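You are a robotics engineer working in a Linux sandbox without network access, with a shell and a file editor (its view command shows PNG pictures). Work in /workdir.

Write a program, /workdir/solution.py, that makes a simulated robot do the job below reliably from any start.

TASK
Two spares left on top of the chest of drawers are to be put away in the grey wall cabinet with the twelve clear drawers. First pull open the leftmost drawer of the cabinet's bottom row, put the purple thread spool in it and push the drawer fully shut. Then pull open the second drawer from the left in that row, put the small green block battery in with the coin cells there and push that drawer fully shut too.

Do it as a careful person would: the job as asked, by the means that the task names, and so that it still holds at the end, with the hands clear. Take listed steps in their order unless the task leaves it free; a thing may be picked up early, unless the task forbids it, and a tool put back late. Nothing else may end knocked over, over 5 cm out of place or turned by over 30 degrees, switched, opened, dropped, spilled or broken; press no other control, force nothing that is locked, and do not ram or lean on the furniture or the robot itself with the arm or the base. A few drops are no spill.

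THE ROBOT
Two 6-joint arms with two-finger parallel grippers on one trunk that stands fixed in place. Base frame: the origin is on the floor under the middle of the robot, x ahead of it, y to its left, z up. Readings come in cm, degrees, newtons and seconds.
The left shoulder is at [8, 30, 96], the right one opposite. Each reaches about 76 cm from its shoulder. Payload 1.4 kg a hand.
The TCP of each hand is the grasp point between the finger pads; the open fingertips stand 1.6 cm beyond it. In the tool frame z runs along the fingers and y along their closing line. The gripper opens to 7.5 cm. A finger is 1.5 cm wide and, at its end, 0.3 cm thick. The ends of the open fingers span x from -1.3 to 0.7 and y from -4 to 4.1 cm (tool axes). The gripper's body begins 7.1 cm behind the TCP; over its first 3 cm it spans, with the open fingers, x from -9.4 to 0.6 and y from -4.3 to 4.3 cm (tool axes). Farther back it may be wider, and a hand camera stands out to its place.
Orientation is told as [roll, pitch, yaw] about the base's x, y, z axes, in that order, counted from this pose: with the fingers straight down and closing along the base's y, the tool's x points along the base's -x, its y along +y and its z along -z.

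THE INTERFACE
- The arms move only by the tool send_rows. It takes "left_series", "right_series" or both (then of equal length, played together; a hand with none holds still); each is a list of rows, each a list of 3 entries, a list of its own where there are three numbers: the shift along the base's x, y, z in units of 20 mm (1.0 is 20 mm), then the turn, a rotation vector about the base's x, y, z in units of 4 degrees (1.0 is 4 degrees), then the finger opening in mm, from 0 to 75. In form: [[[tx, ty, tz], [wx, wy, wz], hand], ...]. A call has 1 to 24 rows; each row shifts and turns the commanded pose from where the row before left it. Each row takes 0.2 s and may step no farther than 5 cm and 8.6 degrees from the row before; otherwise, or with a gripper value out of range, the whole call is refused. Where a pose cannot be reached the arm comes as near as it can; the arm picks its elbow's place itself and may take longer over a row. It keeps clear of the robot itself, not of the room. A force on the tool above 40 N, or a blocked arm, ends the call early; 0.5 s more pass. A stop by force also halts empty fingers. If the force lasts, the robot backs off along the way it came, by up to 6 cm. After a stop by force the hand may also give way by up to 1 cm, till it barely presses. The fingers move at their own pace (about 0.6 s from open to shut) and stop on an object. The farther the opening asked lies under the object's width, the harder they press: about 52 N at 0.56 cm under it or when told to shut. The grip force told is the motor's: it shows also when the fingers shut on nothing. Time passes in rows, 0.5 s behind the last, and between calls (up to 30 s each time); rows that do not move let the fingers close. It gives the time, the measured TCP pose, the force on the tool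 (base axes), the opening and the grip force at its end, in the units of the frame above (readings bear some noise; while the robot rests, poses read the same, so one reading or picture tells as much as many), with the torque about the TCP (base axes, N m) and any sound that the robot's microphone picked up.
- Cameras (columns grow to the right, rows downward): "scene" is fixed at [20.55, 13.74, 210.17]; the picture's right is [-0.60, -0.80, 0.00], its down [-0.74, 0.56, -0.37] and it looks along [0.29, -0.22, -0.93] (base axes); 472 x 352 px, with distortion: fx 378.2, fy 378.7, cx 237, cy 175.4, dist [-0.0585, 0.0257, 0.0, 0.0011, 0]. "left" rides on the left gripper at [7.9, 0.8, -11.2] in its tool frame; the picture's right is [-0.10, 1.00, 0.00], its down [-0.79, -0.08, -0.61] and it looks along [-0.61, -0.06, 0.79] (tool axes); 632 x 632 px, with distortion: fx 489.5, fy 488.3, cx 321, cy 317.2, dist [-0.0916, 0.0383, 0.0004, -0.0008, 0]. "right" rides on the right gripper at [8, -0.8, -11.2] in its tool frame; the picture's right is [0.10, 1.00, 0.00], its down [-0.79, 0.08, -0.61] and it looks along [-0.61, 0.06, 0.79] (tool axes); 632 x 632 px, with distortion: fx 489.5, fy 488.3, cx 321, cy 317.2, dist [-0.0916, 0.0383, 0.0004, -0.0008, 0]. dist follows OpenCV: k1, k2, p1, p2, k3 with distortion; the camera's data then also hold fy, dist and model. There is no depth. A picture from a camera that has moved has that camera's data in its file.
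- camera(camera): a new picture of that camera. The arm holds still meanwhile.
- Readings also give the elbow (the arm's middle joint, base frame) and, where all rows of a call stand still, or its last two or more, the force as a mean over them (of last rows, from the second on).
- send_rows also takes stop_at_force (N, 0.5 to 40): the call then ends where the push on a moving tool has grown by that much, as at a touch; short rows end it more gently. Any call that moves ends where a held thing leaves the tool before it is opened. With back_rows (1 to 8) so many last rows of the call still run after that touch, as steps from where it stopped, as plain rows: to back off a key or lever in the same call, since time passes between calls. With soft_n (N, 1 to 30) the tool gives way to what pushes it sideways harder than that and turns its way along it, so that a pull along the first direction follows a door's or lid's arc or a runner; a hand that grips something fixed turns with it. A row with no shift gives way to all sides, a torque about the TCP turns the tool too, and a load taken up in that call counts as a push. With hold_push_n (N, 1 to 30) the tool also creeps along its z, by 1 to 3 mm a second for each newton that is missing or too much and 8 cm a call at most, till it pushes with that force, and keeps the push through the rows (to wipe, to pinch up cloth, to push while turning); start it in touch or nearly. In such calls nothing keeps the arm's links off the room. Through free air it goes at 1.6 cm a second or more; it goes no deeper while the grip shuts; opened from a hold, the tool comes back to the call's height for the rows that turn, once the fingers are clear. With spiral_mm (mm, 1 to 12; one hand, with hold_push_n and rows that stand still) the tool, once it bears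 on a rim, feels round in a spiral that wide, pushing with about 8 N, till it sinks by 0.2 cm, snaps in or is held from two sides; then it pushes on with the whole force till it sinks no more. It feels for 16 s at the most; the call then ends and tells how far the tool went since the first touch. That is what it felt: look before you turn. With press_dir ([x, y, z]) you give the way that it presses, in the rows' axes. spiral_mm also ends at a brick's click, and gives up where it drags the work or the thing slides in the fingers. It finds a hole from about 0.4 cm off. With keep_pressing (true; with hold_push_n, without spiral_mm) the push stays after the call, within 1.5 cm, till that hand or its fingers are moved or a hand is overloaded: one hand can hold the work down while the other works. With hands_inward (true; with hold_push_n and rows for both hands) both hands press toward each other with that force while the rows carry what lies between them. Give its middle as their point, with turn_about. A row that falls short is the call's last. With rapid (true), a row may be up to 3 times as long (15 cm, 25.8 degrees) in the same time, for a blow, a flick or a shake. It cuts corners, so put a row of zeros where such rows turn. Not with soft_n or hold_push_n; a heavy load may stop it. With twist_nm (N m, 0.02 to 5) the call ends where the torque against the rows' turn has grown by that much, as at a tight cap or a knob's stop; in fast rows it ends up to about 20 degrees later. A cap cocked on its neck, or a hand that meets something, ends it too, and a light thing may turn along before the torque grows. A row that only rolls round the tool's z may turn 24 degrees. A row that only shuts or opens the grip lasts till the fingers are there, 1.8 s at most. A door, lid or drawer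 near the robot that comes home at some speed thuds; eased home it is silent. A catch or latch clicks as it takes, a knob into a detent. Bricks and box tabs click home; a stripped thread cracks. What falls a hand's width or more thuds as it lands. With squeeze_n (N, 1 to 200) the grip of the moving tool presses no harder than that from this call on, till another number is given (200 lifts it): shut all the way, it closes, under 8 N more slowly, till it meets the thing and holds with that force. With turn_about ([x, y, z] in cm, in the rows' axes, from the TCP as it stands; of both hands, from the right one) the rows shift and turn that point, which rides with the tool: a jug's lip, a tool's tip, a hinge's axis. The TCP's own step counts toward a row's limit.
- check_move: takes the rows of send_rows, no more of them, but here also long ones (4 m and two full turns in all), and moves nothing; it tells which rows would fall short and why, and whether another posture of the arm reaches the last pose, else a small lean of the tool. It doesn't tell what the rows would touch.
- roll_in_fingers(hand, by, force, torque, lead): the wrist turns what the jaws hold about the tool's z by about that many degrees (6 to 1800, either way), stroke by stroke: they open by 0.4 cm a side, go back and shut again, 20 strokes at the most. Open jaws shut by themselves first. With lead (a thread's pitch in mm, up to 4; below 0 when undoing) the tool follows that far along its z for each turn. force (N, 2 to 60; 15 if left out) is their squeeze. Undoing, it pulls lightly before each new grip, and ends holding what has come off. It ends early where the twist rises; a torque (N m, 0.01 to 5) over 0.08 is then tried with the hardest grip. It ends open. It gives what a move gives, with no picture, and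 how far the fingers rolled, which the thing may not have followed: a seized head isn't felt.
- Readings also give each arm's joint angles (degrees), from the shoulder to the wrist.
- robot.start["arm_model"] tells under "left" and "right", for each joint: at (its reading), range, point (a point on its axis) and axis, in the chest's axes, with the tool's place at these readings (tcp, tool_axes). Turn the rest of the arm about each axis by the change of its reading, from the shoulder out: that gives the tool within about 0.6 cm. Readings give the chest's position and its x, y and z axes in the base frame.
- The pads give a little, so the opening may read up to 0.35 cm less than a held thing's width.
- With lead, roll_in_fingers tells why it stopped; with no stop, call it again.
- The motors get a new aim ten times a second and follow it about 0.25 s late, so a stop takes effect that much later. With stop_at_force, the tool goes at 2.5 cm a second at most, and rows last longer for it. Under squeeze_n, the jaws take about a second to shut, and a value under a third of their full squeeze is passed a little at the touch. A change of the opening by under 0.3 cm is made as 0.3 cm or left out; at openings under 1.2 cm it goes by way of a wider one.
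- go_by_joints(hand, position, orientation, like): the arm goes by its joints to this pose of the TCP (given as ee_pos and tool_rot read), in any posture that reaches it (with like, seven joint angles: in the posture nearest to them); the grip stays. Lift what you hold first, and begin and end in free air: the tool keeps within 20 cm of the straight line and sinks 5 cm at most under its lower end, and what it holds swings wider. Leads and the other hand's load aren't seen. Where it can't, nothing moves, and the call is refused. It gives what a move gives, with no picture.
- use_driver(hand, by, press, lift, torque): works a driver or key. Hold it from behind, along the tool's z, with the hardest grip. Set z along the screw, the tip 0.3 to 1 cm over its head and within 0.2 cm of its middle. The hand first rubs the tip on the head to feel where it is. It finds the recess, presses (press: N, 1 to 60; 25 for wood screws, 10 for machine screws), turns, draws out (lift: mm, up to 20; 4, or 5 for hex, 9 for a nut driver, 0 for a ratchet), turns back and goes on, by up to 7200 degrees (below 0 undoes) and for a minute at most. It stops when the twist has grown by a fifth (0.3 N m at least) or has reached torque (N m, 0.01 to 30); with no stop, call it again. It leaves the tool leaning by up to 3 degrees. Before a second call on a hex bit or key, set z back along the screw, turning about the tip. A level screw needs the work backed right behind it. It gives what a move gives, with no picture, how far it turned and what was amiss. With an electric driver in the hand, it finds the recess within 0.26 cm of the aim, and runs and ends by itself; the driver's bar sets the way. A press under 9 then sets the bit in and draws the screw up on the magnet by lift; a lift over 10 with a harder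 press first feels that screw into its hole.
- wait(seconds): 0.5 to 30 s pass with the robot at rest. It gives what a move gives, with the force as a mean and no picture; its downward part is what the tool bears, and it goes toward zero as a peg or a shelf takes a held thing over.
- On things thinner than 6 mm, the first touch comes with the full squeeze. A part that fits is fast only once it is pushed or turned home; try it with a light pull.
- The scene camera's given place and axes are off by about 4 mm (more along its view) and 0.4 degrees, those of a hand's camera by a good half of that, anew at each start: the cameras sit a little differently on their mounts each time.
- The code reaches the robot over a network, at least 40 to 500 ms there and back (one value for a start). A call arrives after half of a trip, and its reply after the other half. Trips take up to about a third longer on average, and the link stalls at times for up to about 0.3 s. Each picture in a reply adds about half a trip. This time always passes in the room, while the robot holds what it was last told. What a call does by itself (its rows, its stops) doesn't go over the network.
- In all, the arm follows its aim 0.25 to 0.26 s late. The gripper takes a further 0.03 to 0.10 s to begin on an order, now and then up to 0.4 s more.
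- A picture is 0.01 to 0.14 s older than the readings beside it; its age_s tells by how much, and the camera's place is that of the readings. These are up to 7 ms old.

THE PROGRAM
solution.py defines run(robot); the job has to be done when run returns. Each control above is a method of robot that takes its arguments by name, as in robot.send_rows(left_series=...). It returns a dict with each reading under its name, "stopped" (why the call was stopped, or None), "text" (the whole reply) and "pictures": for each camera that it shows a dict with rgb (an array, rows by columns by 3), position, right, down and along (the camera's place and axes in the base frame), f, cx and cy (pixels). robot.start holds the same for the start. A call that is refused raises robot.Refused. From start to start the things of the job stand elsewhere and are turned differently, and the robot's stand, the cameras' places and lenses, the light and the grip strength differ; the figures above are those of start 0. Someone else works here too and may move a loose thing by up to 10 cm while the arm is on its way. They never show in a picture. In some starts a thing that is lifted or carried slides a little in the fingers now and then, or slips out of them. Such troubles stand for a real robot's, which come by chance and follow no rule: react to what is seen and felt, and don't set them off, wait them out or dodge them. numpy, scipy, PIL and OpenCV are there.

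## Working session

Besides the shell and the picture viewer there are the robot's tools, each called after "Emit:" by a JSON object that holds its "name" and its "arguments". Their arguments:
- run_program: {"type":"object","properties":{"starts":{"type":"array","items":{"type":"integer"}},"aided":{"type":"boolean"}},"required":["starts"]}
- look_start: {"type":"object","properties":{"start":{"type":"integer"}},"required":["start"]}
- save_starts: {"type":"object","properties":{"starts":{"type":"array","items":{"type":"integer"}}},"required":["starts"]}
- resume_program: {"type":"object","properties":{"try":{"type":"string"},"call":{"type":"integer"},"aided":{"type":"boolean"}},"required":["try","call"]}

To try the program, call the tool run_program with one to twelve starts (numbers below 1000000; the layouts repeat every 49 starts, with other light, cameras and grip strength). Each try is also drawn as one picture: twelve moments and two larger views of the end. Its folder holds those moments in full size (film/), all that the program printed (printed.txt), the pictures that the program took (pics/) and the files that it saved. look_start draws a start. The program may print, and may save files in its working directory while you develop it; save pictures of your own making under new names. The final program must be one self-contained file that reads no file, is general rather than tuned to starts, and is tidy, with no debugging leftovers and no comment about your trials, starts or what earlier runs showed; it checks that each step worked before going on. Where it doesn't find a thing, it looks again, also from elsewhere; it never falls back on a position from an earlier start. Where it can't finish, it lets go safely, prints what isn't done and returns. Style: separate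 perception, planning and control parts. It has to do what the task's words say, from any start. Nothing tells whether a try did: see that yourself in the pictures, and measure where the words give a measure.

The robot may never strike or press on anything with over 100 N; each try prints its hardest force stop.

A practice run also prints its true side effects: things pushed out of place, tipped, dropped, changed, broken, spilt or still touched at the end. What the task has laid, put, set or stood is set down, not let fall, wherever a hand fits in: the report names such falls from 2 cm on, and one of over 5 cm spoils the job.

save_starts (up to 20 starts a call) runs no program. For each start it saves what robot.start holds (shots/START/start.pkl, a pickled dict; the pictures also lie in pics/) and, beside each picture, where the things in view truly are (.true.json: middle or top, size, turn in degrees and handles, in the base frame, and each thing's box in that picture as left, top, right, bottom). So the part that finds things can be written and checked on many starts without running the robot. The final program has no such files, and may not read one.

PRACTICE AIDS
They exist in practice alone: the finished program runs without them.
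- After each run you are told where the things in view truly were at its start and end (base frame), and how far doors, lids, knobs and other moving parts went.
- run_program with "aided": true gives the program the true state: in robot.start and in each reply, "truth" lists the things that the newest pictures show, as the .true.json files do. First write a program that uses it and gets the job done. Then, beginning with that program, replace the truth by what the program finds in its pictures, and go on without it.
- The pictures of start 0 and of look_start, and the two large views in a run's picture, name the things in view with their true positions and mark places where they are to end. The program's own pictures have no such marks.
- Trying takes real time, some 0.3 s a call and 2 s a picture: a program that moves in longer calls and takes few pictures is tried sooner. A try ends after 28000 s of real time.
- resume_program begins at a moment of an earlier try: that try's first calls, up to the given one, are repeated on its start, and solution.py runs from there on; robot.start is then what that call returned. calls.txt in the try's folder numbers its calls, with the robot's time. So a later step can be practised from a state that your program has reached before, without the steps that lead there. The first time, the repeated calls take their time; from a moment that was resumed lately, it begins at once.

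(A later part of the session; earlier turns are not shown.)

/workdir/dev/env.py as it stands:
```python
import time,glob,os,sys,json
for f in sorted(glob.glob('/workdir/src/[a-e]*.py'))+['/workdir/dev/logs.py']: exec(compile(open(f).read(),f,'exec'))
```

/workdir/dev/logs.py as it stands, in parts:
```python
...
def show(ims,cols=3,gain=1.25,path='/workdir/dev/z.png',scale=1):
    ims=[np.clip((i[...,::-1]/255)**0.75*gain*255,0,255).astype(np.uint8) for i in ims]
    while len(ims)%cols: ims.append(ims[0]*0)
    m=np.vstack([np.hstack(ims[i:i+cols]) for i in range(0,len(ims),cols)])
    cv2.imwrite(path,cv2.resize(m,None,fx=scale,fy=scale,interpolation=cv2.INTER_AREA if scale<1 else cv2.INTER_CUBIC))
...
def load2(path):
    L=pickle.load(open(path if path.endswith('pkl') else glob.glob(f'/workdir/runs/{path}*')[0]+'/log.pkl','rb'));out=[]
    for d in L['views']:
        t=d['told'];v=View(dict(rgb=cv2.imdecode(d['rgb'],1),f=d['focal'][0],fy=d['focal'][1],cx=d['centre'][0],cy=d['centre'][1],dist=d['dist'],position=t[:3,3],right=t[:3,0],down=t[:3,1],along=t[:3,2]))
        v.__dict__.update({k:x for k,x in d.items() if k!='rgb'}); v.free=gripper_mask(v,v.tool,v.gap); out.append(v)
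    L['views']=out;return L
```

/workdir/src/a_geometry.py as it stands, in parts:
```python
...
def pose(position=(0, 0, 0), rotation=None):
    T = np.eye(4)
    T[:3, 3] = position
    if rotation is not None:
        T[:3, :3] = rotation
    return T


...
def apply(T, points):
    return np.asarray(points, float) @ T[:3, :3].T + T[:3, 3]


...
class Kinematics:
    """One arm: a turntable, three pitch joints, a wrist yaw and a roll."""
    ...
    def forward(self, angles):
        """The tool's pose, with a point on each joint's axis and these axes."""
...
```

Emit:
{"name": "run_program", "arguments": {"starts": [4,8,13,2,21,26,35,6], "aided": true}}

```text
start 4: the program ran to its end; ended at 61 s after 32 calls; force stops 0; side effects: none; picture: runs/008_start4/film.png
truly, at the start (base frame, cm): bottom left parts cabinet drawer middle [67.3, -3.4, 117.0], slid to 0.0 (shut 0.0, open 12.5); thread spool middle [37.1, 15.6, 88.1], turned -40.0 degrees; bottom second parts cabinet drawer middle [67.3, -13.1, 117.0], slid to 0.0 (shut 0.0, open 12.5); block battery middle [35.4, -9.8, 88.4], turned 6.0 degrees; bottom second parts cabinet drawer inside top [67.4, -13.1, 114.2], turned -90.0 degrees; used battery box middle [40.8, -26.2, 90.0], turned -84.0 degrees; steel parts dish middle [48.8, -47.2, 88.1], turned -90.0 degrees; top chest drawer middle [46.4, -18.0, 69.1], slid to 0.0 (shut 0.0, open 34.3); water bottle middle [60.8, -10.0, 96.6], turned -90.0 degrees; measuring jug middle [58.0, 52.0, 82.2], turned 30.0 degrees; flux remover bottle trigger middle [54.8, 9.9, 104.0], turned to -0.0 degrees (shut 0.0, open 20.0); flux remover bottle middle [55.8, 7.0, 97.2], turned -70.0 degrees; lid middle [60.8, -10.0, 107.0], turned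 -90.0 degrees; sensor cover middle [67.5, -32.6, 114.3], turned 0.0 degrees; sensor cover middle [67.5, -22.9, 114.3], turned 0.0 degrees; bottom right parts cabinet drawer middle [67.3, -32.5, 117.0], slid to 0.0 (shut 0.0, open 12.5)
truly, at the end (base frame, cm): bottom left parts cabinet drawer middle [67.3, -3.4, 117.0], slid to 0.0 (shut 0.0, open 12.5); thread spool middle [37.1, 15.6, 88.1], turned -40.0 degrees; bottom second parts cabinet drawer middle [67.3, -13.1, 117.0], slid to 0.0 (shut 0.0, open 12.5); block battery middle [35.4, -9.8, 88.4], turned 6.0 degrees; bottom second parts cabinet drawer inside top [67.4, -13.1, 114.2], turned -90.0 degrees; used battery box middle [40.6, -26.2, 90.0], turned -84.0 degrees; steel parts dish middle [48.8, -47.2, 88.1], turned -90.0 degrees; flux remover bottle trigger middle [54.8, 9.9, 104.0], turned to -0.0 degrees (shut 0.0, open 20.0); ultrasonic bath lid middle [14.8, 56.0, 85.1], turned to -0.0 degrees (shut 0.0, open 105.0); lid middle [60.8, -10.0, 107.0], turned -90.0 degrees; sensor cover middle [67.5, -32.6, 114.3], turned 0.0 degrees; bottom right parts cabinet drawer middle [67.3, -32.5, 117.0], slid to 0.0 (shut 0.0, open 12.5); ultrasonic bath middle [13.0, 56.0, 79.8], turned -90.0 degrees; sensor cover middle [67.5, -22.9, 114.3], turned 0.0 degrees; bottom third parts cabinet drawer middle [67.3, -22.8, 117.0], slid to 0.0 (shut 0.0, open 12.5); flux remover bottle middle [55.8, 7.0, 97.2], turned -70.0 degrees
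truly, parts that move: bottom left parts cabinet drawer slides from 0 (shut) to 125 (open) mm: 0 at the start, 0 to 0 on the way, 0 at the end; bottom second parts cabinet drawer slides from 0 (shut) to 125 (open) mm: 0 at the start, 0 to 0 on the way, 0 at the end; top chest drawer slides from 0 (shut) to 343 (open) mm: 0 at the start, 0 to 0 on the way, 0 at the end; flux remover bottle trigger turns from 0 (shut) to 20 (open) degrees: -0 at the start, -0 to -0 on the way, -0 at the end; bottom right parts cabinet drawer slides from 0 (shut) to 125 (open) mm: 0 at the start, 0 to 0 on the way, 0 at the end; bottom third parts cabinet drawer slides from 0 (shut) to 125 (open) mm: 0 at the start, 0 to 0 on the way, 0 at the end; middle third parts cabinet drawer slides from 0 (shut) to 125 (open) mm: 0 at the start, 0 to 0 on the way, 0 at the end; middle left parts cabinet drawer slides from 0 (shut) to 125 (open) mm: 0 at the start, 0 to 0 on the way, 0 at the end
left mount [ 0.15 -0.02 -0.11 -0.04 -0.05  0.01] [  7.96   0.82 -11.15] [  7.97   0.79 -11.18]
left (np.int64(60), np.float64(0.8823529411764706), np.float64(28.66883524678932), (5, 4), array([ 60.36,   1.15, 113.59]))
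[ 60.72   1.78 113.58   0.58   0.06   0.01   0.03   0.06  -0.12  -1.03   0.     0.     0.     0.     0.     0.  ]
  !! call 4 ["right joints allow a turn about the tool's z of: [120.0, -120.0]", 'the right forearm leant on something, up to 47 N', 'stops so far: 1', 'stopped in row 8 (right hand): the arm was blocked; the commanded pose is now the measured one']
right mount [ 0.11 -0.06 -0.04  0.13 -0.1  -0.28] [  7.98  -0.74 -11.17] [  7.94  -0.72 -11.19]
right (np.int64(69), np.float64(1.0), np.float64(44.762621716101755), (5, 4), array([ 60.76,   0.97, 113.45]))
[ 60.56   1.73 113.74   0.35  -0.23   0.08  -0.36   0.41  -0.57  -1.25  -0.17  -0.43  -0.19  -1.04  -1.55   2.35]
taken
true [ 59.8    1.45 113.27]
left 37 1.0 [ 0.9   0.59 -0.11  0.46  0.45 -0.08]
[ 60.32   1.72 113.76   0.21  -1.15   0.11  -0.54   1.1   -1.54  -1.85   0.03  -0.84  -0.29  -0.55  -1.3    2.48]
right 32 1.0 [-0.64  0.66 -0.14  0.01  0.07 -0.17]
[ 60.4    1.84 113.76   0.4   -1.18   0.13  -0.56   1.11  -1.4   -1.78   0.    -0.29  -0.33  -0.61  -1.41   2.22]
calls 32 robot time 60.9 cpu 4.1

start 8: the program ran to its end; ended at 62 s after 32 calls; force stops 0; side effects: none; picture: runs/008_start8/film.png
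truly, at the start (base frame, cm): bottom left parts cabinet drawer middle [72.3, 11.6, 117.0], slid to 0.0 (shut 0.0, open 12.5); thread spool middle [52.7, 27.3, 88.1], turned -151.0 degrees; bottom second parts cabinet drawer middle [72.3, 1.9, 117.0], slid to 0.0 (shut 0.0, open 12.5); block battery middle [38.9, 8.7, 88.4], turned 141.0 degrees; steel parts dish middle [53.8, -33.6, 88.1], turned -90.0 degrees; used battery box middle [45.8, -12.6, 90.0], turned -84.0 degrees; flux remover bottle middle [60.8, 22.0, 97.2], turned -70.0 degrees; top chest drawer middle [51.4, -3.0, 69.1], slid to 0.0 (shut 0.0, open 34.3); water bottle middle [65.8, 5.0, 96.6], turned -90.0 degrees; lid middle [65.8, 5.0, 107.0], turned -90.0 degrees; bottom right parts cabinet drawer middle [72.3, -17.5, 117.0], slid to 0.0 (shut 0.0, open 12.5)
truly, at the end (base frame, cm): bottom left parts cabinet drawer middle [72.3, 11.6, 117.0], slid to 0.0 (shut 0.0, open 12.5); thread spool middle [52.7, 27.3, 88.1], turned -151.0 degrees; bottom second parts cabinet drawer middle [72.3, 1.9, 117.0], slid to 0.0 (shut 0.0, open 12.5); block battery middle [38.9, 8.7, 88.4], turned 141.0 degrees; bottom second parts cabinet drawer inside top [72.4, 1.9, 114.2], turned -90.0 degrees; used battery box middle [45.8, -12.6, 90.0], turned -84.0 degrees; flux remover bottle trigger middle [59.8, 24.9, 104.0], turned to -0.0 degrees (shut 0.0, open 20.0); steel parts dish middle [53.8, -33.6, 88.1], turned -90.0 degrees; flux remover bottle middle [60.8, 22.0, 97.2], turned -70.0 degrees
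truly, parts that move: bottom left parts cabinet drawer slides from 0 (shut) to 125 (open) mm: 0 at the start, 0 to 0 on the way, 0 at the end; bottom second parts cabinet drawer slides from 0 (shut) to 125 (open) mm: 0 at the start, 0 to 0 on the way, 0 at the end; top chest drawer slides from 0 (shut) to 343 (open) mm: 0 at the start, 0 to 0 on the way, 0 at the end; bottom right parts cabinet drawer slides from 0 (shut) to 125 (open) mm: 0 at the start, 0 to 0 on the way, 0 at the end; bottom third parts cabinet drawer slides from 0 (shut) to 125 (open) mm: 0 at the start, 0 to 0 on the way, 0 at the end; flux remover bottle trigger turns from 0 (shut) to 20 (open) degrees: -0 at the start, -0 to -0 on the way, -0 at the end; middle left parts cabinet drawer slides from 0 (shut) to 125 (open) mm: 0 at the start, 0 to 0 on the way, 0 at the end; middle second parts cabinet drawer slides from 0 (shut) to 125 (open) mm: 0 at the start, 0 to 0 on the way, 0 at the end
left mount [ 0.02  0.05 -0.01  0.47  0.1  -0.41] [  8.01   0.76 -11.11] [  8.01   0.77 -11.22]
left (np.int64(83), np.float64(0.9764705882352941), np.float64(40.801345911639665), (5, 4), array([ 66.61,  17.22, 112.55]))
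[ 66.77  16.39 113.74  -0.11  -0.01  -0.63  -1.42  -2.52  -0.63   3.36   0.     0.     0.     0.     0.     0.  ]
right mount [ 0.06 -0.12  0.04  0.32  0.02 -0.43] [  8.    -0.82 -11.16] [  7.98  -0.8  -11.24]
right (np.int64(77), np.float64(1.0), np.float64(50.03855432763008), (5, 4), array([ 65.49,  16.28, 113.68]))
[ 66.47  15.51 113.79  -0.76   0.74  -0.78  -1.54  -2.29  -0.63   3.52   0.19   0.27   0.04  -0.99   2.3   -0.36]
taken
true [ 64.8   16.45 113.27]
left 50 0.9433962264150944 [ 0.13  0.52  0.05  0.2   0.06 -0.37]
[ 66.57  15.34 113.88  -0.95   0.58  -0.21  -1.55  -2.53  -0.93   3.39   0.18   0.29  -0.17  -0.84   2.46  -0.3 ]
right 36 1.0285714285714285 [-2.18  0.35 -0.34  0.61 -0.18  0.2 ]
[ 66.3   15.12 113.94  -0.96   1.3   -0.57  -1.63  -2.15  -0.31   3.68  -0.58   0.61  -1.04   0.57   2.1   -1.24]
calls 32 robot time 62.2 cpu 4.2

start 13: the program ran to its end; ended at 63 s after 32 calls; force stops 0; side effects: none; picture: runs/008_start13/film.png
truly, at the start (base frame, cm): bottom left parts cabinet drawer middle [72.3, -3.4, 117.0], slid to 0.0 (shut 0.0, open 12.5); thread spool middle [44.6, -2.3, 88.1], turned -112.0 degrees; bottom second parts cabinet drawer middle [72.3, -13.1, 117.0], slid to 0.0 (shut 0.0, open 12.5); block battery middle [49.5, -11.5, 88.4], turned -108.0 degrees; used battery box middle [42.7, -24.0, 90.0], turned -84.0 degrees; steel parts dish middle [50.7, -45.0, 88.1], turned -90.0 degrees; top chest drawer middle [51.4, -18.0, 69.1], slid to 0.0 (shut 0.0, open 34.3); water bottle middle [65.8, -10.0, 96.6], turned -90.0 degrees; lid middle [65.8, -10.0, 107.0], turned -90.0 degrees; measuring jug middle [63.0, 52.0, 82.2], turned 30.0 degrees; flux remover bottle trigger middle [59.8, 9.9,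 104.0], turned to -0.0 degrees (shut 0.0, open 20.0); flux remover bottle middle [60.8, 7.0, 97.2], turned -70.0 degrees; ultrasonic bath lid middle [19.8, 56.0, 85.1], turned to -0.0 degrees (shut 0.0, open 105.0); ultrasonic bath cord middle [33.7, 60.0, 76.6]; sensor cover middle [72.5, -32.6, 114.3], turned 0.0 degrees; ultrasonic bath middle [18.0, 56.0, 79.8], turned -90.0 degrees
truly, at the end (base frame, cm): bottom left parts cabinet drawer middle [72.3, -3.4, 117.0], slid to 0.0 (shut 0.0, open 12.5); thread spool middle [44.6, -2.3, 88.1], turned -112.0 degrees; bottom second parts cabinet drawer middle [72.3, -13.1, 117.0], slid to 0.0 (shut 0.0, open 12.5); block battery middle [49.5, -11.5, 88.4], turned -108.0 degrees; used battery box middle [42.7, -24.0, 90.0], turned -84.0 degrees; ultrasonic bath lid middle [19.8, 56.0, 85.1], turned to -0.0 degrees (shut 0.0, open 105.0); steel parts dish middle [50.7, -45.0, 88.1], turned -90.0 degrees; flux remover bottle trigger middle [59.8, 9.9, 104.0], turned to -0.0 degrees (shut 0.0, open 20.0); ultrasonic bath middle [18.0, 56.0, 79.8], turned -90.0 degrees
truly, parts that move: bottom left parts cabinet drawer slides from 0 (shut) to 125 (open) mm: 0 at the start, 0 to 0 on the way, 0 at the end; bottom second parts cabinet drawer slides from 0 (shut) to 125 (open) mm: 0 at the start, 0 to 0 on the way, 0 at the end; top chest drawer slides from 0 (shut) to 343 (open) mm: 0 at the start, 0 to 0 on the way, 0 at the end; flux remover bottle trigger turns from 0 (shut) to 20 (open) degrees: -0 at the start, -0 to -0 on the way, -0 at the end; ultrasonic bath lid turns from 0 (shut) to 105 (open) degrees: -0 at the start, -0 to -0 on the way, -0 at the end; bottom right parts cabinet drawer slides from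 0 (shut) to 125 (open) mm: 0 at the start, 0 to 0 on the way, 0 at the end; bottom third parts cabinet drawer slides from 0 (shut) to 125 (open) mm: 0 at the start, 0 to 0 on the way, 0 at the end; middle right parts cabinet drawer slides from 0 (shut) to 125 (open) mm: 0 at the start, 0 to 0 on the way, 0 at the end
left mount [ 0.2  -0.3  -0.24 -0.15 -0.33  0.08] [  7.91   0.82 -11.13] [  8.     0.83 -11.18]
left (np.int64(60), np.float64(0.7894736842105263), np.float64(22.63594443634278), (3, 4), array([ 65.64,   1.63, 113.35]))
[ 65.68   1.38 113.67  -0.02  -0.    -0.18  -0.39  -0.7   -0.19   0.99   0.     0.     0.     0.     0.     0.  ]
right mount [ 0.04  0.04  0.07  0.2  -0.07  0.02] [  7.94  -0.74 -11.18] [  7.96  -0.71 -11.2 ]
right (np.int64(65), np.float64(0.9558823529411765), np.float64(40.96858236963477), (5, 4), array([ 65.72,   1.06, 113.47]))
[ 65.71   1.47 113.77  -0.01  -0.18  -0.05  -0.62  -0.6   -0.32   0.91   0.05  -0.39  -0.28  -0.87  -1.47   1.63]
taken
true [ 64.8    1.45 113.27]
left 48 0.96 [ 1.77  0.16 -0.35  0.2   0.36 -0.14]
[ 65.66   1.49 113.69  -0.1   -0.46   0.11  -0.53  -0.16  -0.57   0.07   0.21  -0.59  -0.12  -0.83  -1.29   1.72]
right 35 1.0 [-0.71  0.74 -0.32  0.11 -0.07 -0.11]
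[ 65.66   1.55 113.7    0.01  -0.4    0.09  -0.58  -0.09  -0.41   0.14  -0.1   -0.14  -0.26  -0.63  -1.51   1.41]
calls 32 robot time 62.6 cpu 4.4

start 2: the program ran to its end; ended at 61 s after 32 calls; force stops 0; side effects: none; picture: runs/008_start2/film.png
truly, at the start (base frame, cm): bottom left parts cabinet drawer middle [72.3, -3.4, 117.0], slid to 0.0 (shut 0.0, open 12.5); thread spool middle [44.8, 1.3, 88.1], turned 179.0 degrees; bottom second parts cabinet drawer middle [72.3, -13.1, 117.0], slid to 0.0 (shut 0.0, open 12.5); block battery middle [39.7, -9.3, 88.4], turned 178.0 degrees; used battery box middle [45.8, -21.7, 90.0], turned -84.0 degrees; steel parts dish middle [53.8, -42.7, 88.1], turned -90.0 degrees; top chest drawer middle [51.4, -18.0, 69.1], slid to 0.0 (shut 0.0, open 34.3); measuring jug middle [63.0, 52.0, 82.2], turned 30.0 degrees; flux remover bottle trigger middle [59.8, 9.9, 104.0], turned to -0.0 degrees (shut 0.0, open 20.0); flux remover bottle middle [60.8, 7.0, 97.2], turned -70.0 degrees; water bottle middle [65.8, -10.0, 96.6], turned -90.0 degrees; mug middle [61.0, 64.0, 79.7], turned -40.0 degrees; lid middle [65.8, -10.0, 107.0], turned -90.0 degrees
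truly, at the end (base frame, cm): bottom left parts cabinet drawer middle [72.3, -3.4, 117.0], slid to 0.0 (shut 0.0, open 12.5); thread spool middle [44.8, 1.3, 88.1], turned 179.0 degrees; bottom second parts cabinet drawer middle [72.3, -13.1, 117.0], slid to 0.0 (shut 0.0, open 12.5); block battery middle [39.7, -9.3, 88.4], turned 178.0 degrees; used battery box middle [45.8, -21.7, 90.0], turned -84.0 degrees; steel parts dish middle [53.8, -42.7, 88.1], turned -90.0 degrees; flux remover bottle trigger middle [59.8, 9.9, 104.0], turned to -0.0 degrees (shut 0.0, open 20.0)
truly, parts that move: bottom left parts cabinet drawer slides from 0 (shut) to 125 (open) mm: 0 at the start, 0 to 0 on the way, 0 at the end; bottom second parts cabinet drawer slides from 0 (shut) to 125 (open) mm: 0 at the start, 0 to 0 on the way, 0 at the end; top chest drawer slides from 0 (shut) to 343 (open) mm: 0 at the start, 0 to 0 on the way, 0 at the end; flux remover bottle trigger turns from 0 (shut) to 20 (open) degrees: -0 at the start, -0 to -0 on the way, -0 at the end; middle left parts cabinet drawer slides from 0 (shut) to 125 (open) mm: 0 at the start, 0 to 0 on the way, 0 at the end; bottom third parts cabinet drawer slides from 0 (shut) to 125 (open) mm: 0 at the start, 0 to 0 on the way, 0 at the end
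left mount [ 0.1  -0.07 -0.06  0.05  0.19 -0.1 ] [  7.89   0.76 -11.13] [  7.99   0.8  -11.15]
left (np.int64(64), np.float64(0.9696969696969697), np.float64(32.88703961442975), (5, 4), array([ 65.57,   1.64, 113.97]))
[ 65.01   1.11 113.12  -0.09  -0.01   0.44   0.99   1.75  -0.12   2.33   0.     0.     0.     0.     0.     0.  ]
right mount [ 0.19  0.27 -0.04 -0.01  0.14  0.04] [  7.85  -0.78 -11.19] [  7.92  -0.75 -11.16]
right (np.int64(73), np.float64(1.0), np.float64(46.814002909411116), (5, 4), array([ 66.43,   0.58, 113.02]))
[ 65.7    2.51 113.5    1.24  -0.66   0.84   0.13   2.09   0.57   2.46   0.01  -1.03  -0.3   -1.96  -2.88   3.53]
taken
true [ 64.8    1.45 113.27]
left 48 0.96 [ 0.67  0.77 -0.32  0.92  0.72  0.03]
[ 65.15   2.55 113.67   1.14  -2.22   0.65  -0.53   3.45  -1.1    1.77   0.29  -1.74  -0.78  -0.81  -2.6    3.69]
right 37 1.0 [-0.16  0.5  -0.47 -0.25  0.42 -0.38]
[ 65.39   2.98 113.63   1.62  -2.5    0.69  -0.48   3.37  -0.92   1.84   0.56  -0.97  -0.45  -1.65  -2.69   3.68]
calls 32 robot time 61.4 cpu 4.2

start 21: the program ran to its end; ended at 63 s after 32 calls; force stops 0; side effects: none; picture: runs/008_start21/film.png
truly, at the start (base frame, cm): bottom left parts cabinet drawer middle [72.3, 11.6, 117.0], slid to 0.0 (shut 0.0, open 12.5); thread spool middle [42.1, 11.0, 88.1], turned 100.0 degrees; bottom second parts cabinet drawer middle [72.3, 1.9, 117.0], slid to 0.0 (shut 0.0, open 12.5); block battery middle [36.8, 8.7, 88.4], turned -117.0 degrees; steel parts dish middle [53.8, -27.1, 88.1], turned -90.0 degrees; flux remover bottle middle [60.8, 22.0, 97.2], turned -70.0 degrees; used battery box middle [45.8, -6.1, 90.0], turned -84.0 degrees; top chest drawer middle [51.4, -3.0, 69.1], slid to 0.0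 (shut 0.0, open 34.3); water bottle middle [65.8, 5.0, 96.6], turned -90.0 degrees; socket block switch middle [44.5, 65.5, 78.8], slid to 0.0 (shut 0.0, open 1.2); lid middle [65.8, 5.0, 107.0], turned -90.0 degrees; measuring jug middle [63.0, 67.0, 82.2], turned 30.0 degrees; bottom right parts cabinet drawer middle [72.3, -17.5, 117.0], slid to 0.0 (shut 0.0, open 12.5)
truly, at the end (base frame, cm): bottom left parts cabinet drawer middle [72.3, 11.6, 117.0], slid to 0.0 (shut 0.0, open 12.5); thread spool middle [42.1, 11.0, 88.1], turned 100.0 degrees; bottom second parts cabinet drawer middle [72.3, 1.9, 117.0], slid to 0.0 (shut 0.0, open 12.5); block battery middle [36.8, 8.7, 88.4], turned -117.0 degrees; flux remover bottle trigger middle [59.8, 24.9, 104.0], turned to -0.0 degrees (shut 0.0, open 20.0); steel parts dish middle [53.8, -27.1, 88.1], turned -90.0 degrees; used battery box middle [45.8, -6.1, 90.0], turned -84.0 degrees; flux remover bottle middle [60.8, 22.0, 97.2], turned -70.0 degrees
truly, parts that move: bottom left parts cabinet drawer slides from 0 (shut) to 125 (open) mm: 0 at the start, 0 to 0 on the way, 0 at the end; bottom second parts cabinet drawer slides from 0 (shut) to 125 (open) mm: 0 at the start, 0 to 0 on the way, 0 at the end; top chest drawer slides from 0 (shut) to 343 (open) mm: 0 at the start, 0 to 0 on the way, 0 at the end; socket block switch slides from 0 (shut) to 12 (open) mm: 0 at the start, 0 to 0 on the way, 0 at the end; bottom right parts cabinet drawer slides from 0 (shut) to 125 (open) mm: 0 at the start, 0 to 0 on the way, 0 at the end; flux remover bottle trigger turns from 0 (shut) to 20 (open) degrees: -0 at the start, -0 to -0 on the way, -0 at the end; bottom third parts cabinet drawer slides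 from 0 (shut) to 125 (open) mm: 0 at the start, 0 to 0 on the way, 0 at the end; middle left parts cabinet drawer slides from 0 (shut) to 125 (open) mm: 0 at the start, 0 to 0 on the way, 0 at the end
left mount [ 0.14 -0.14 -0.05 -0.33 -0.12  0.13] [  7.93   0.82 -11.15] [  8.     0.82 -11.19]
left (np.int64(77), np.float64(0.9746835443037974), np.float64(42.96457587902652), (5, 4), array([ 65.81,  16.74, 113.23]))
[ 65.64  15.68 113.56  -1.11  -0.12  -0.18  -0.4   -0.71   0.36   0.7    0.     0.     0.     0.     0.     0.  ]
right mount [ 0.25 -0.32 -0.04 -0.3   0.09  0.01] [  7.98  -0.69 -11.18] [  7.95  -0.75 -11.21]
right (np.int64(79), np.float64(1.0), np.float64(48.02435232728507), (5, 4), array([ 65.24,  17.22, 113.18]))
[ 66.    16.24 113.66  -0.22   0.31   0.2   -0.54  -1.13   1.51   1.2    0.79  -0.42  -0.36  -1.12   0.35  -5.24]
taken
true [ 64.8   16.45 113.27]
left 52 0.9811320754716981 [ 0.42  0.7   0.03  0.14 -0.09  0.06]
[ 65.89  16.42 113.68  -0.05   0.48   0.34  -0.82  -0.64   1.89   1.17   0.88  -0.37  -0.4   -1.14   0.27  -5.25]
right 35 1.0 [-2.28  0.27 -0.13  0.42  0.19 -0.42]
[ 65.83  16.6  113.74   0.37   0.92   0.19  -0.92  -0.46   2.65   1.51   0.38   0.8   -0.94  -0.86  -0.34  -6.33]
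calls 32 robot time 63.2 cpu 4.2

start 26: the program ran to its end; ended at 68 s after 32 calls; force stops 0; side effects: none; picture: runs/008_start26/film.png
truly, at the start (base frame, cm): bottom left parts cabinet drawer middle [72.3, 1.6, 117.0], slid to 0.0 (shut 0.0, open 12.5); thread spool middle [56.8, -2.5, 88.1], turned 156.0 degrees; bottom second parts cabinet drawer middle [72.3, -8.1, 117.0], slid to 0.0 (shut 0.0, open 12.5); block battery middle [40.1, -5.0, 88.4], turned 33.0 degrees; used battery box middle [49.3, -19.0, 90.0], turned -84.0 degrees; steel parts dish middle [57.3, -40.0, 88.1], turned -90.0 degrees; flux remover bottle middle [60.8, 12.0, 97.2], turned -70.0 degrees; flux remover bottle trigger middle [59.8, 14.9, 104.0], turned to -0.0 degrees (shut 0.0, open 20.0); top chest drawer middle [51.4, -13.0, 69.1], slid to 0.0 (shut 0.0, open 34.3); measuring jug middle [63.0, 57.0, 82.2], turned 30.0 degrees; water bottle middle [65.8, -5.0, 96.6], turned -90.0 degrees
truly, at the end (base frame, cm): bottom left parts cabinet drawer middle [72.3, 1.6, 117.0], slid to 0.0 (shut 0.0, open 12.5); thread spool middle [56.8, -2.5, 88.1], turned 156.0 degrees; bottom second parts cabinet drawer middle [72.3, -8.1, 117.0], slid to 0.0 (shut 0.0, open 12.5); block battery middle [40.1, -5.0, 88.4], turned 33.0 degrees; used battery box middle [49.3, -19.0, 90.0], turned -84.0 degrees; flux remover bottle trigger middle [59.8, 14.9, 104.0], turned to -0.0 degrees (shut 0.0, open 20.0); steel parts dish middle [57.3, -40.0, 88.1], turned -90.0 degrees; flux remover bottle middle [60.8, 12.0, 97.2], turned -70.0 degrees
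truly, parts that move: bottom left parts cabinet drawer slides from 0 (shut) to 125 (open) mm: 0 at the start, 0 to 0 on the way, 0 at the end; bottom second parts cabinet drawer slides from 0 (shut) to 125 (open) mm: 0 at the start, 0 to 0 on the way, 0 at the end; flux remover bottle trigger turns from 0 (shut) to 20 (open) degrees: -0 at the start, -0 to -0 on the way, -0 at the end; top chest drawer slides from 0 (shut) to 343 (open) mm: 0 at the start, 0 to 0 on the way, 0 at the end; middle left parts cabinet drawer slides from 0 (shut) to 125 (open) mm: 0 at the start, 0 to 0 on the way, 0 at the end; bottom third parts cabinet drawer slides from 0 (shut) to 125 (open) mm: 0 at the start, 0 to 0 on the way, 0 at the end; middle second parts cabinet drawer slides from 0 (shut) to 125 (open) mm: 0 at the start, 0 to 0 on the way, 0 at the end
left mount [ 0.18 -0.24  0.01 -0.16 -0.12 -0.09] [  7.98   0.78 -11.15] [  8.03   0.74 -11.23]
left (np.int64(63), np.float64(0.8873239436619719), np.float64(31.009851433264654), (4, 4), array([ 65.39,   6.6 , 113.79]))
[ 64.76   5.71 113.41  -1.3   -0.15   0.21   0.46   0.83   0.76  -0.56   0.     0.     0.     0.     0.     0.  ]
right mount [ 0.25  0.04 -0.11  0.2  -0.07 -0.3 ] [  8.    -0.81 -11.19] [  8.02  -0.76 -11.28]
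right (np.int64(80), np.float64(0.9876543209876543), np.float64(49.919025563114346), (5, 4), array([ 66.63,   5.91, 112.21]))
[ 66.11   7.92 113.68   1.4   -0.01   0.85  -0.02   0.3    3.32   0.4    0.84  -1.38  -1.52  -3.68  -0.85   2.1 ]
taken
true [ 64.8    6.45 113.27]
left 47 0.94 [ 1.11  0.63 -0.21  0.61  0.43  0.05]
[ 65.77   7.99 113.81   1.35  -0.77   1.04  -0.68   1.36   2.66  -0.25   1.09  -1.78  -1.87  -2.98  -0.62   2.25]
right 36 1.0 [-0.43  0.6  -0.42 -0.51  0.65 -0.58]
[ 66.15   8.72 113.7    2.13  -1.21   1.11  -0.45   1.07   2.99  -0.13   1.58  -0.53  -1.29  -4.44  -0.84   2.1 ]
calls 32 robot time 67.8 cpu 4.4

start 35: the program ran to its end; ended at 66 s after 32 calls; force stops 0; side effects: none; picture: runs/008_start35/film.png
truly, at the start (base frame, cm): bottom left parts cabinet drawer middle [67.3, 6.5, 117.0], slid to 0.0 (shut 0.0, open 12.5); thread spool middle [53.4, 7.6, 88.1], turned -130.0 degrees; bottom second parts cabinet drawer middle [67.3, -3.2, 117.0], slid to 0.0 (shut 0.0, open 12.5); block battery middle [41.4, 3.2, 88.4], turned -133.0 degrees; steel parts dish middle [51.8, -35.0, 88.1], turned -90.0 degrees; used battery box middle [43.8, -14.0, 90.0], turned -84.0 degrees; flux remover bottle middle [55.8, 17.0, 97.2], turned -70.0 degrees; flux remover bottle trigger middle [54.8, 19.9, 104.0], turned to -0.0 degrees (shut 0.0, open 20.0); top chest drawer middle [46.4, -8.0, 69.1], slid to 0.0 (shut 0.0, open 34.3); water bottle middle [60.8, 0.0, 96.6], turned -90.0 degrees; bottom right parts cabinet drawer middle [67.3, -22.5, 117.0], slid to 0.0 (shut 0.0, open 12.5); lid middle [60.8, 0.0, 107.0], turned -90.0 degrees; bottom third parts cabinet drawer middle [67.3, -12.8, 117.0], slid to 0.0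 (shut 0.0, open 12.5)
truly, at the end (base frame, cm): bottom left parts cabinet drawer middle [67.3, 6.5, 117.0], slid to 0.0 (shut 0.0, open 12.5); thread spool middle [53.4, 7.6, 88.1], turned -130.0 degrees; bottom second parts cabinet drawer middle [67.3, -3.2, 117.0], slid to 0.0 (shut 0.0, open 12.5); block battery middle [41.4, 3.2, 88.4], turned -133.0 degrees; bottom second parts cabinet drawer inside top [67.4, -3.2, 114.2], turned -90.0 degrees; flux remover bottle trigger middle [54.8, 19.9, 104.0], turned to -0.0 degrees (shut 0.0, open 20.0); used battery box middle [43.8, -14.0, 90.0], turned -84.0 degrees; steel parts dish middle [51.8, -35.0, 88.1], turned -90.0 degrees; flux remover bottle middle [55.8, 17.0, 97.2], turned -70.0 degrees; sensor cover middle [67.5, -22.6, 114.3], turned 0.0 degrees; bottom right parts cabinet drawer middle [67.3, -22.5, 117.0], slid to 0.0 (shut 0.0, open 12.5)
truly, parts that move: bottom left parts cabinet drawer slides from 0 (shut) to 125 (open) mm: 0 at the start, 0 to 0 on the way, 0 at the end; bottom second parts cabinet drawer slides from 0 (shut) to 125 (open) mm: 0 at the start, 0 to 0 on the way, 0 at the end; flux remover bottle trigger turns from 0 (shut) to 20 (open) degrees: -0 at the start, -0 to -0 on the way, -0 at the end; top chest drawer slides from 0 (shut) to 343 (open) mm: 0 at the start, 0 to 0 on the way, 0 at the end; bottom right parts cabinet drawer slides from 0 (shut) to 125 (open) mm: 0 at the start, 0 to 0 on the way, 0 at the end; bottom third parts cabinet drawer slides from 0 (shut) to 125 (open) mm: 0 at the start, 0 to 0 on the way, 0 at the end; middle left parts cabinet drawer slides from 0 (shut) to 125 (open) mm: 0 at the start, 0 to 0 on the way, 0 at the end; middle right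 parts cabinet drawer slides from 0 (shut) to 125 (open) mm: 0 at the start, 0 to 0 on the way, 0 at the end
left mount [ 0.08 -0.16  0.03  0.01 -0.26 -0.05] [  7.99   0.7  -11.14] [  8.     0.74 -11.22]
left (np.int64(63), np.float64(0.9), np.float64(33.148331755595166), (4, 4), array([ 60.37,  11.16, 113.36]))
[ 60.52  11.47 113.46  -0.09  -0.01  -0.04  -0.09  -0.16   0.27  -1.78   0.     0.     0.     0.     0.     0.  ]
right mount [ 0.19 -0.11 -0.04 -0.14  0.09 -0.29] [  7.95  -0.8  -11.16] [  7.97  -0.83 -11.21]
right (np.int64(75), np.float64(0.9868421052631579), np.float64(48.71679194259606), (5, 4), array([ 60.68,  10.83, 113.49]))
[ 60.53  11.68 113.68   0.29   0.2    0.03  -0.6    0.17   0.79  -1.53   0.    -0.22   0.02  -1.46   0.79   3.1 ]
taken
true [ 59.8   11.35 113.27]
left 41 0.9761904761904762 [ 0.47  0.66 -0.14  0.24  0.18 -0.05]
[ 60.42  11.67 113.73   0.22  -0.23   0.28  -0.87   0.63   0.29  -1.86   0.1   -0.41  -0.1   -1.16   0.92   3.16]
right 35 1.0 [-1.59  0.15 -0.51 -0.28  0.32  0.03]
[ 60.53  11.67 113.61   0.33  -0.1    0.33  -0.6    0.3    0.5   -1.75   0.56   0.07  -0.17  -0.99   1.6    2.74]
calls 32 robot time 66.1 cpu 4.2

start 6: the program ran to its end; ended at 65 s after 32 calls; force stops 0; side effects: none; picture: runs/008_start6/film.png
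truly, at the start (base frame, cm): bottom left parts cabinet drawer middle [72.3, 1.6, 117.0], slid to 0.0 (shut 0.0, open 12.5); thread spool middle [46.4, 17.6, 88.1], turned -125.0 degrees; bottom second parts cabinet drawer middle [72.3, -8.1, 117.0], slid to 0.0 (shut 0.0, open 12.5); block battery middle [49.3, -5.5, 88.4], turned 18.0 degrees; steel parts dish middle [48.8, -40.0, 88.1], turned -89.0 degrees; used battery box middle [40.8, -19.0, 90.0], turned -84.0 degrees; flux remover bottle middle [60.8, 12.0, 97.2], turned -70.0 degrees; flux remover bottle trigger middle [59.8, 14.9, 104.0], turned to -0.0 degrees (shut 0.0, open 20.0); measuring jug middle [63.0, 57.0, 82.2], turned 30.0 degrees; top chest drawer middle [51.4, -13.0, 69.1], slid to 0.0 (shut 0.0, open 34.3); ultrasonic bath lid middle [19.8, 61.0, 85.1], turned to -0.0 degrees (shut 0.0, open 105.0); ultrasonic bath cord middle [33.7, 65.0, 76.6]; ultrasonic bath middle [18.0, 61.0, 79.8], turned -90.0 degrees; water bottle middle [65.8, -5.0, 96.6], turned -90.0 degrees; sensor cover middle [72.5, -27.6, 114.3], turned 0.0 degrees
truly, at the end (base frame, cm): bottom left parts cabinet drawer middle [72.3, 1.6, 117.0], slid to 0.0 (shut 0.0, open 12.5); thread spool middle [46.4, 17.6, 88.1], turned -125.0 degrees; bottom left parts cabinet drawer inside top [72.4, 1.6, 114.2], turned -90.0 degrees; bottom second parts cabinet drawer middle [72.3, -8.1, 117.0], slid to 0.0 (shut 0.0, open 12.5); block battery middle [49.3, -5.5, 88.4], turned 18.0 degrees; used battery box middle [40.8, -19.0, 90.0], turned -84.0 degrees; steel parts dish middle [48.8, -40.0, 88.1], turned -89.0 degrees; flux remover bottle trigger middle [59.8, 14.9, 104.0], turned to -0.0 degrees (shut 0.0, open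 20.0); ultrasonic bath lid middle [19.8, 61.0, 85.1], turned to -0.0 degrees (shut 0.0, open 105.0); flux remover bottle middle [60.8, 12.0, 97.2], turned -70.0 degrees; ultrasonic bath middle [18.0, 61.0, 79.8], turned -90.0 degrees
truly, parts that move: bottom left parts cabinet drawer slides from 0 (shut) to 125 (open) mm: 0 at the start, 0 to 0 on the way, 0 at the end; bottom second parts cabinet drawer slides from 0 (shut) to 125 (open) mm: 0 at the start, 0 to 0 on the way, 0 at the end; flux remover bottle trigger turns from 0 (shut) to 20 (open) degrees: -0 at the start, -0 to -0 on the way, -0 at the end; top chest drawer slides from 0 (shut) to 343 (open) mm: 0 at the start, 0 to 0 on the way, 0 at the end; ultrasonic bath lid turns from 0 (shut) to 105 (open) degrees: -0 at the start, -0 to -0 on the way, -0 at the end; bottom right parts cabinet drawer slides from 0 (shut) to 125 (open) mm: 0 at the start, 0 to 0 on the way, 0 at the end; bottom third parts cabinet drawer slides from 0 (shut) to 125 (open) mm: 0 at the start, 0 to 0 on the way, 0 at the end; middle left parts cabinet drawer slides from 0 (shut) to 125 (open) mm: 0 at the start, 0 to 0 on the way, 0 at the end
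left mount [-0.05  0.06  0.11  0.28 -0.16 -0.01] [  8.     0.76 -11.11] [  8.02   0.72 -11.18]
left (np.int64(62), np.float64(0.8611111111111112), np.float64(26.99458270571694), (4, 4), array([ 65.63,   6.9 , 113.65]))
[ 65.31   6.15 113.57  -0.21  -0.02   0.02   0.04   0.07  -0.27   2.84   0.     0.     0.     0.     0.     0.  ]
right mount [-0.14 -0.02  0.07 -0.12  0.12  0.14] [  7.96  -0.87 -11.21] [  7.96  -0.88 -11.24]
right (np.int64(74), np.float64(1.0), np.float64(48.81167843507458), (5, 4), array([ 65.25,   6.06, 114.2 ]))
[ 65.25   6.11 113.72  -0.18   0.13   0.07  -0.3    0.3   -0.13   2.93   0.04   0.17   0.74   0.33   0.44   0.97]
taken
true [ 64.8    6.45 113.27]
left 45 0.9574468085106383 [ 1.18  0.48 -0.3   0.31  0.23 -0.11]
[ 65.18   6.08 113.74  -0.31  -0.27   0.44  -0.53   0.72  -0.59   2.31   0.21  -0.01   0.67   0.56   0.68   1.09]
right 35 1.0294117647058822 [-1.13  0.69 -0.2   0.38 -0.12  0.01]
[ 65.05   6.   113.84  -0.28   0.08   0.37  -0.76   1.01  -0.27   2.46  -0.38   0.46   0.09   1.26   0.27   0.57]
calls 32 robot time 65.0 cpu 4.3
```

```bash
cd /workdir && ls runs/008_start4/film; python - <<'E'
exec(open('dev/env.py').read())
L=load2('008_start4')
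s=L['start'];chest=pose(s["chest position"], np.array(s["chest axes"]).T);K=Kinematics(s['arm_model']['right'],chest)
for m in L['moves'][:5]:
    print(m['name'],m['stop'],m['before'],m['angles'],m['tool'][:3,3],m['force'])
m=[m for m in L['moves'] if m['stop']][0]
for q in list(m['aims'])+[m['angles']]:
    T,P,A=K.forward(q);print(q.round(),T[:3,3],'pitch',P[3],'wrist',apply(T,K.wrist),'elbow',P[2])
fs=sorted(glob.glob('runs/008_start4/film/*'))
show([cv2.imread(f)[...,::-1] for f in fs[:4]],2,gain=1.1)
E
```

```text
00_0s.png
01_5s.png
02_13s.png
03_19s.png
04_27s.png
05_34s.png
06_34s.png
07_40s.png
08_47s.png
09_54s.png
10_61s.png
11_61s.png
left None [ 0.19 26.67 92.64 60.49 90.4  -0.31] [ -0.04 -10.47 103.09  57.88  90.13  -0.12] [ 35.95  30.07 103.76] [ 3.7 -0.4  1.2]
left None [ -0.04 -10.47 103.09  57.88  90.13  -0.12] [  3.16 -50.85 115.41  41.65  72.02  -4.93] [ 27.96  24.01 117.9 ] [-0.3 -1.2  3.3]
right stopped in row 8 (right hand): the arm was blocked; the commanded pose is now the measured one [-0.13 51.83 50.71 76.75 90.5  -0.33] [ 0.07 41.72 59.16 78.22 90.6  -0.13] [ 46.73 -30.13  92.89] [3.2 0.7 1.6]
right None [ 0.07 41.72 59.16 78.22 90.6  -0.13] [  3.15 -50.94 116.24  41.01  72.13  -4.96] [ 28.12 -24.03 117.57] [ 0.1 -0.6  0.4]
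left None [  3.16 -50.85 115.41  41.65  72.02  -4.93] [ 44.77 -20.16 109.31  25.61 111.2   10.15] [ 35.7    8.1  113.57] [ 0.8  1.6 -0.3]
[-0. 52. 49. 79. 90. -0.] [ 49.86 -30.26  89.59] pitch [ 53.97 -30.09 113.67] wrist [ 54.06 -30.09 106.26] elbow [ 28.79 -30.04 112.28]
[-0. 53. 44. 83. 90. -0.] [ 49.87 -30.25  91.2 ] pitch [ 53.98 -30.09 115.28] wrist [ 54.07 -30.09 107.88] elbow [ 28.96 -30.04 112.06]
[-0. 54. 38. 87. 90. -0.] [ 49.86 -30.25  92.81] pitch [ 53.94 -30.09 116.9 ] wrist [ 54.04 -30.09 109.49] elbow [ 29.26 -30.04 111.65]
[-0. 48. 45. 83. 90. -0.] [ 49.86 -30.25  94.43] pitch [ 52.23 -30.15 118.74] wrist [ 52.85 -30.15 111.36] elbow [ 27.49 -30.07 113.81]
[-0. 42. 50. 79. 90. -0.] [ 49.86 -30.25  96.04] pitch [ 50.5  -30.2  120.46] wrist [ 51.65 -30.21 113.14] elbow [ 25.77 -30.09 115.54]
[-0. 37. 56. 75. 90. -0.] [ 49.67 -30.25  97.61] pitch [ 48.61 -30.24 122.01] wrist [ 50.26 -30.25 114.79] elbow [ 23.87 -30.1  117.1 ]
[-0. 30. 63. 70. 90. -0.] [ 48.82 -30.25  98.97] pitch [ 46.14 -30.24 123.26] wrist [ 48.27 -30.25 116.16] elbow [ 21.31 -30.09 118.81]
[-0. 24. 70. 66. 90. -0.] [ 47.98 -30.26 100.35] pitch [ 43.69 -30.23 124.4 ] wrist [ 46.29 -30.25 117.46] elbow [ 18.84 -30.08 120.08]
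[-0. 19. 75. 62. 90. -0.] [ 47.13 -30.26 101.72] pitch [ 41.26 -30.23 125.44] wrist [ 44.31 -30.25 118.69] elbow [ 16.43 -30.07 121.03]
[-0. 13. 80. 59. 90. -0.] [ 46.28 -30.26 103.1 ] pitch [ 38.85 -30.23 126.37] wrist [ 42.34 -30.25 119.83] elbow [ 14.06 -30.05 121.71]
[-0. 11. 82. 57. 90. -0.] [ 45.86 -30.26 103.78] pitch [ 37.66 -30.22 126.79] wrist [ 41.36 -30.25 120.38] elbow [ 12.9  -30.05 121.95]
[ 0. 42. 59. 78. 91. -0.] [ 46.73 -30.13  92.89] pitch [ 50.76 -29.94 116.99] wrist [ 50.87 -29.94 109.58] elbow [ 25.56 -29.97 115.72]
```

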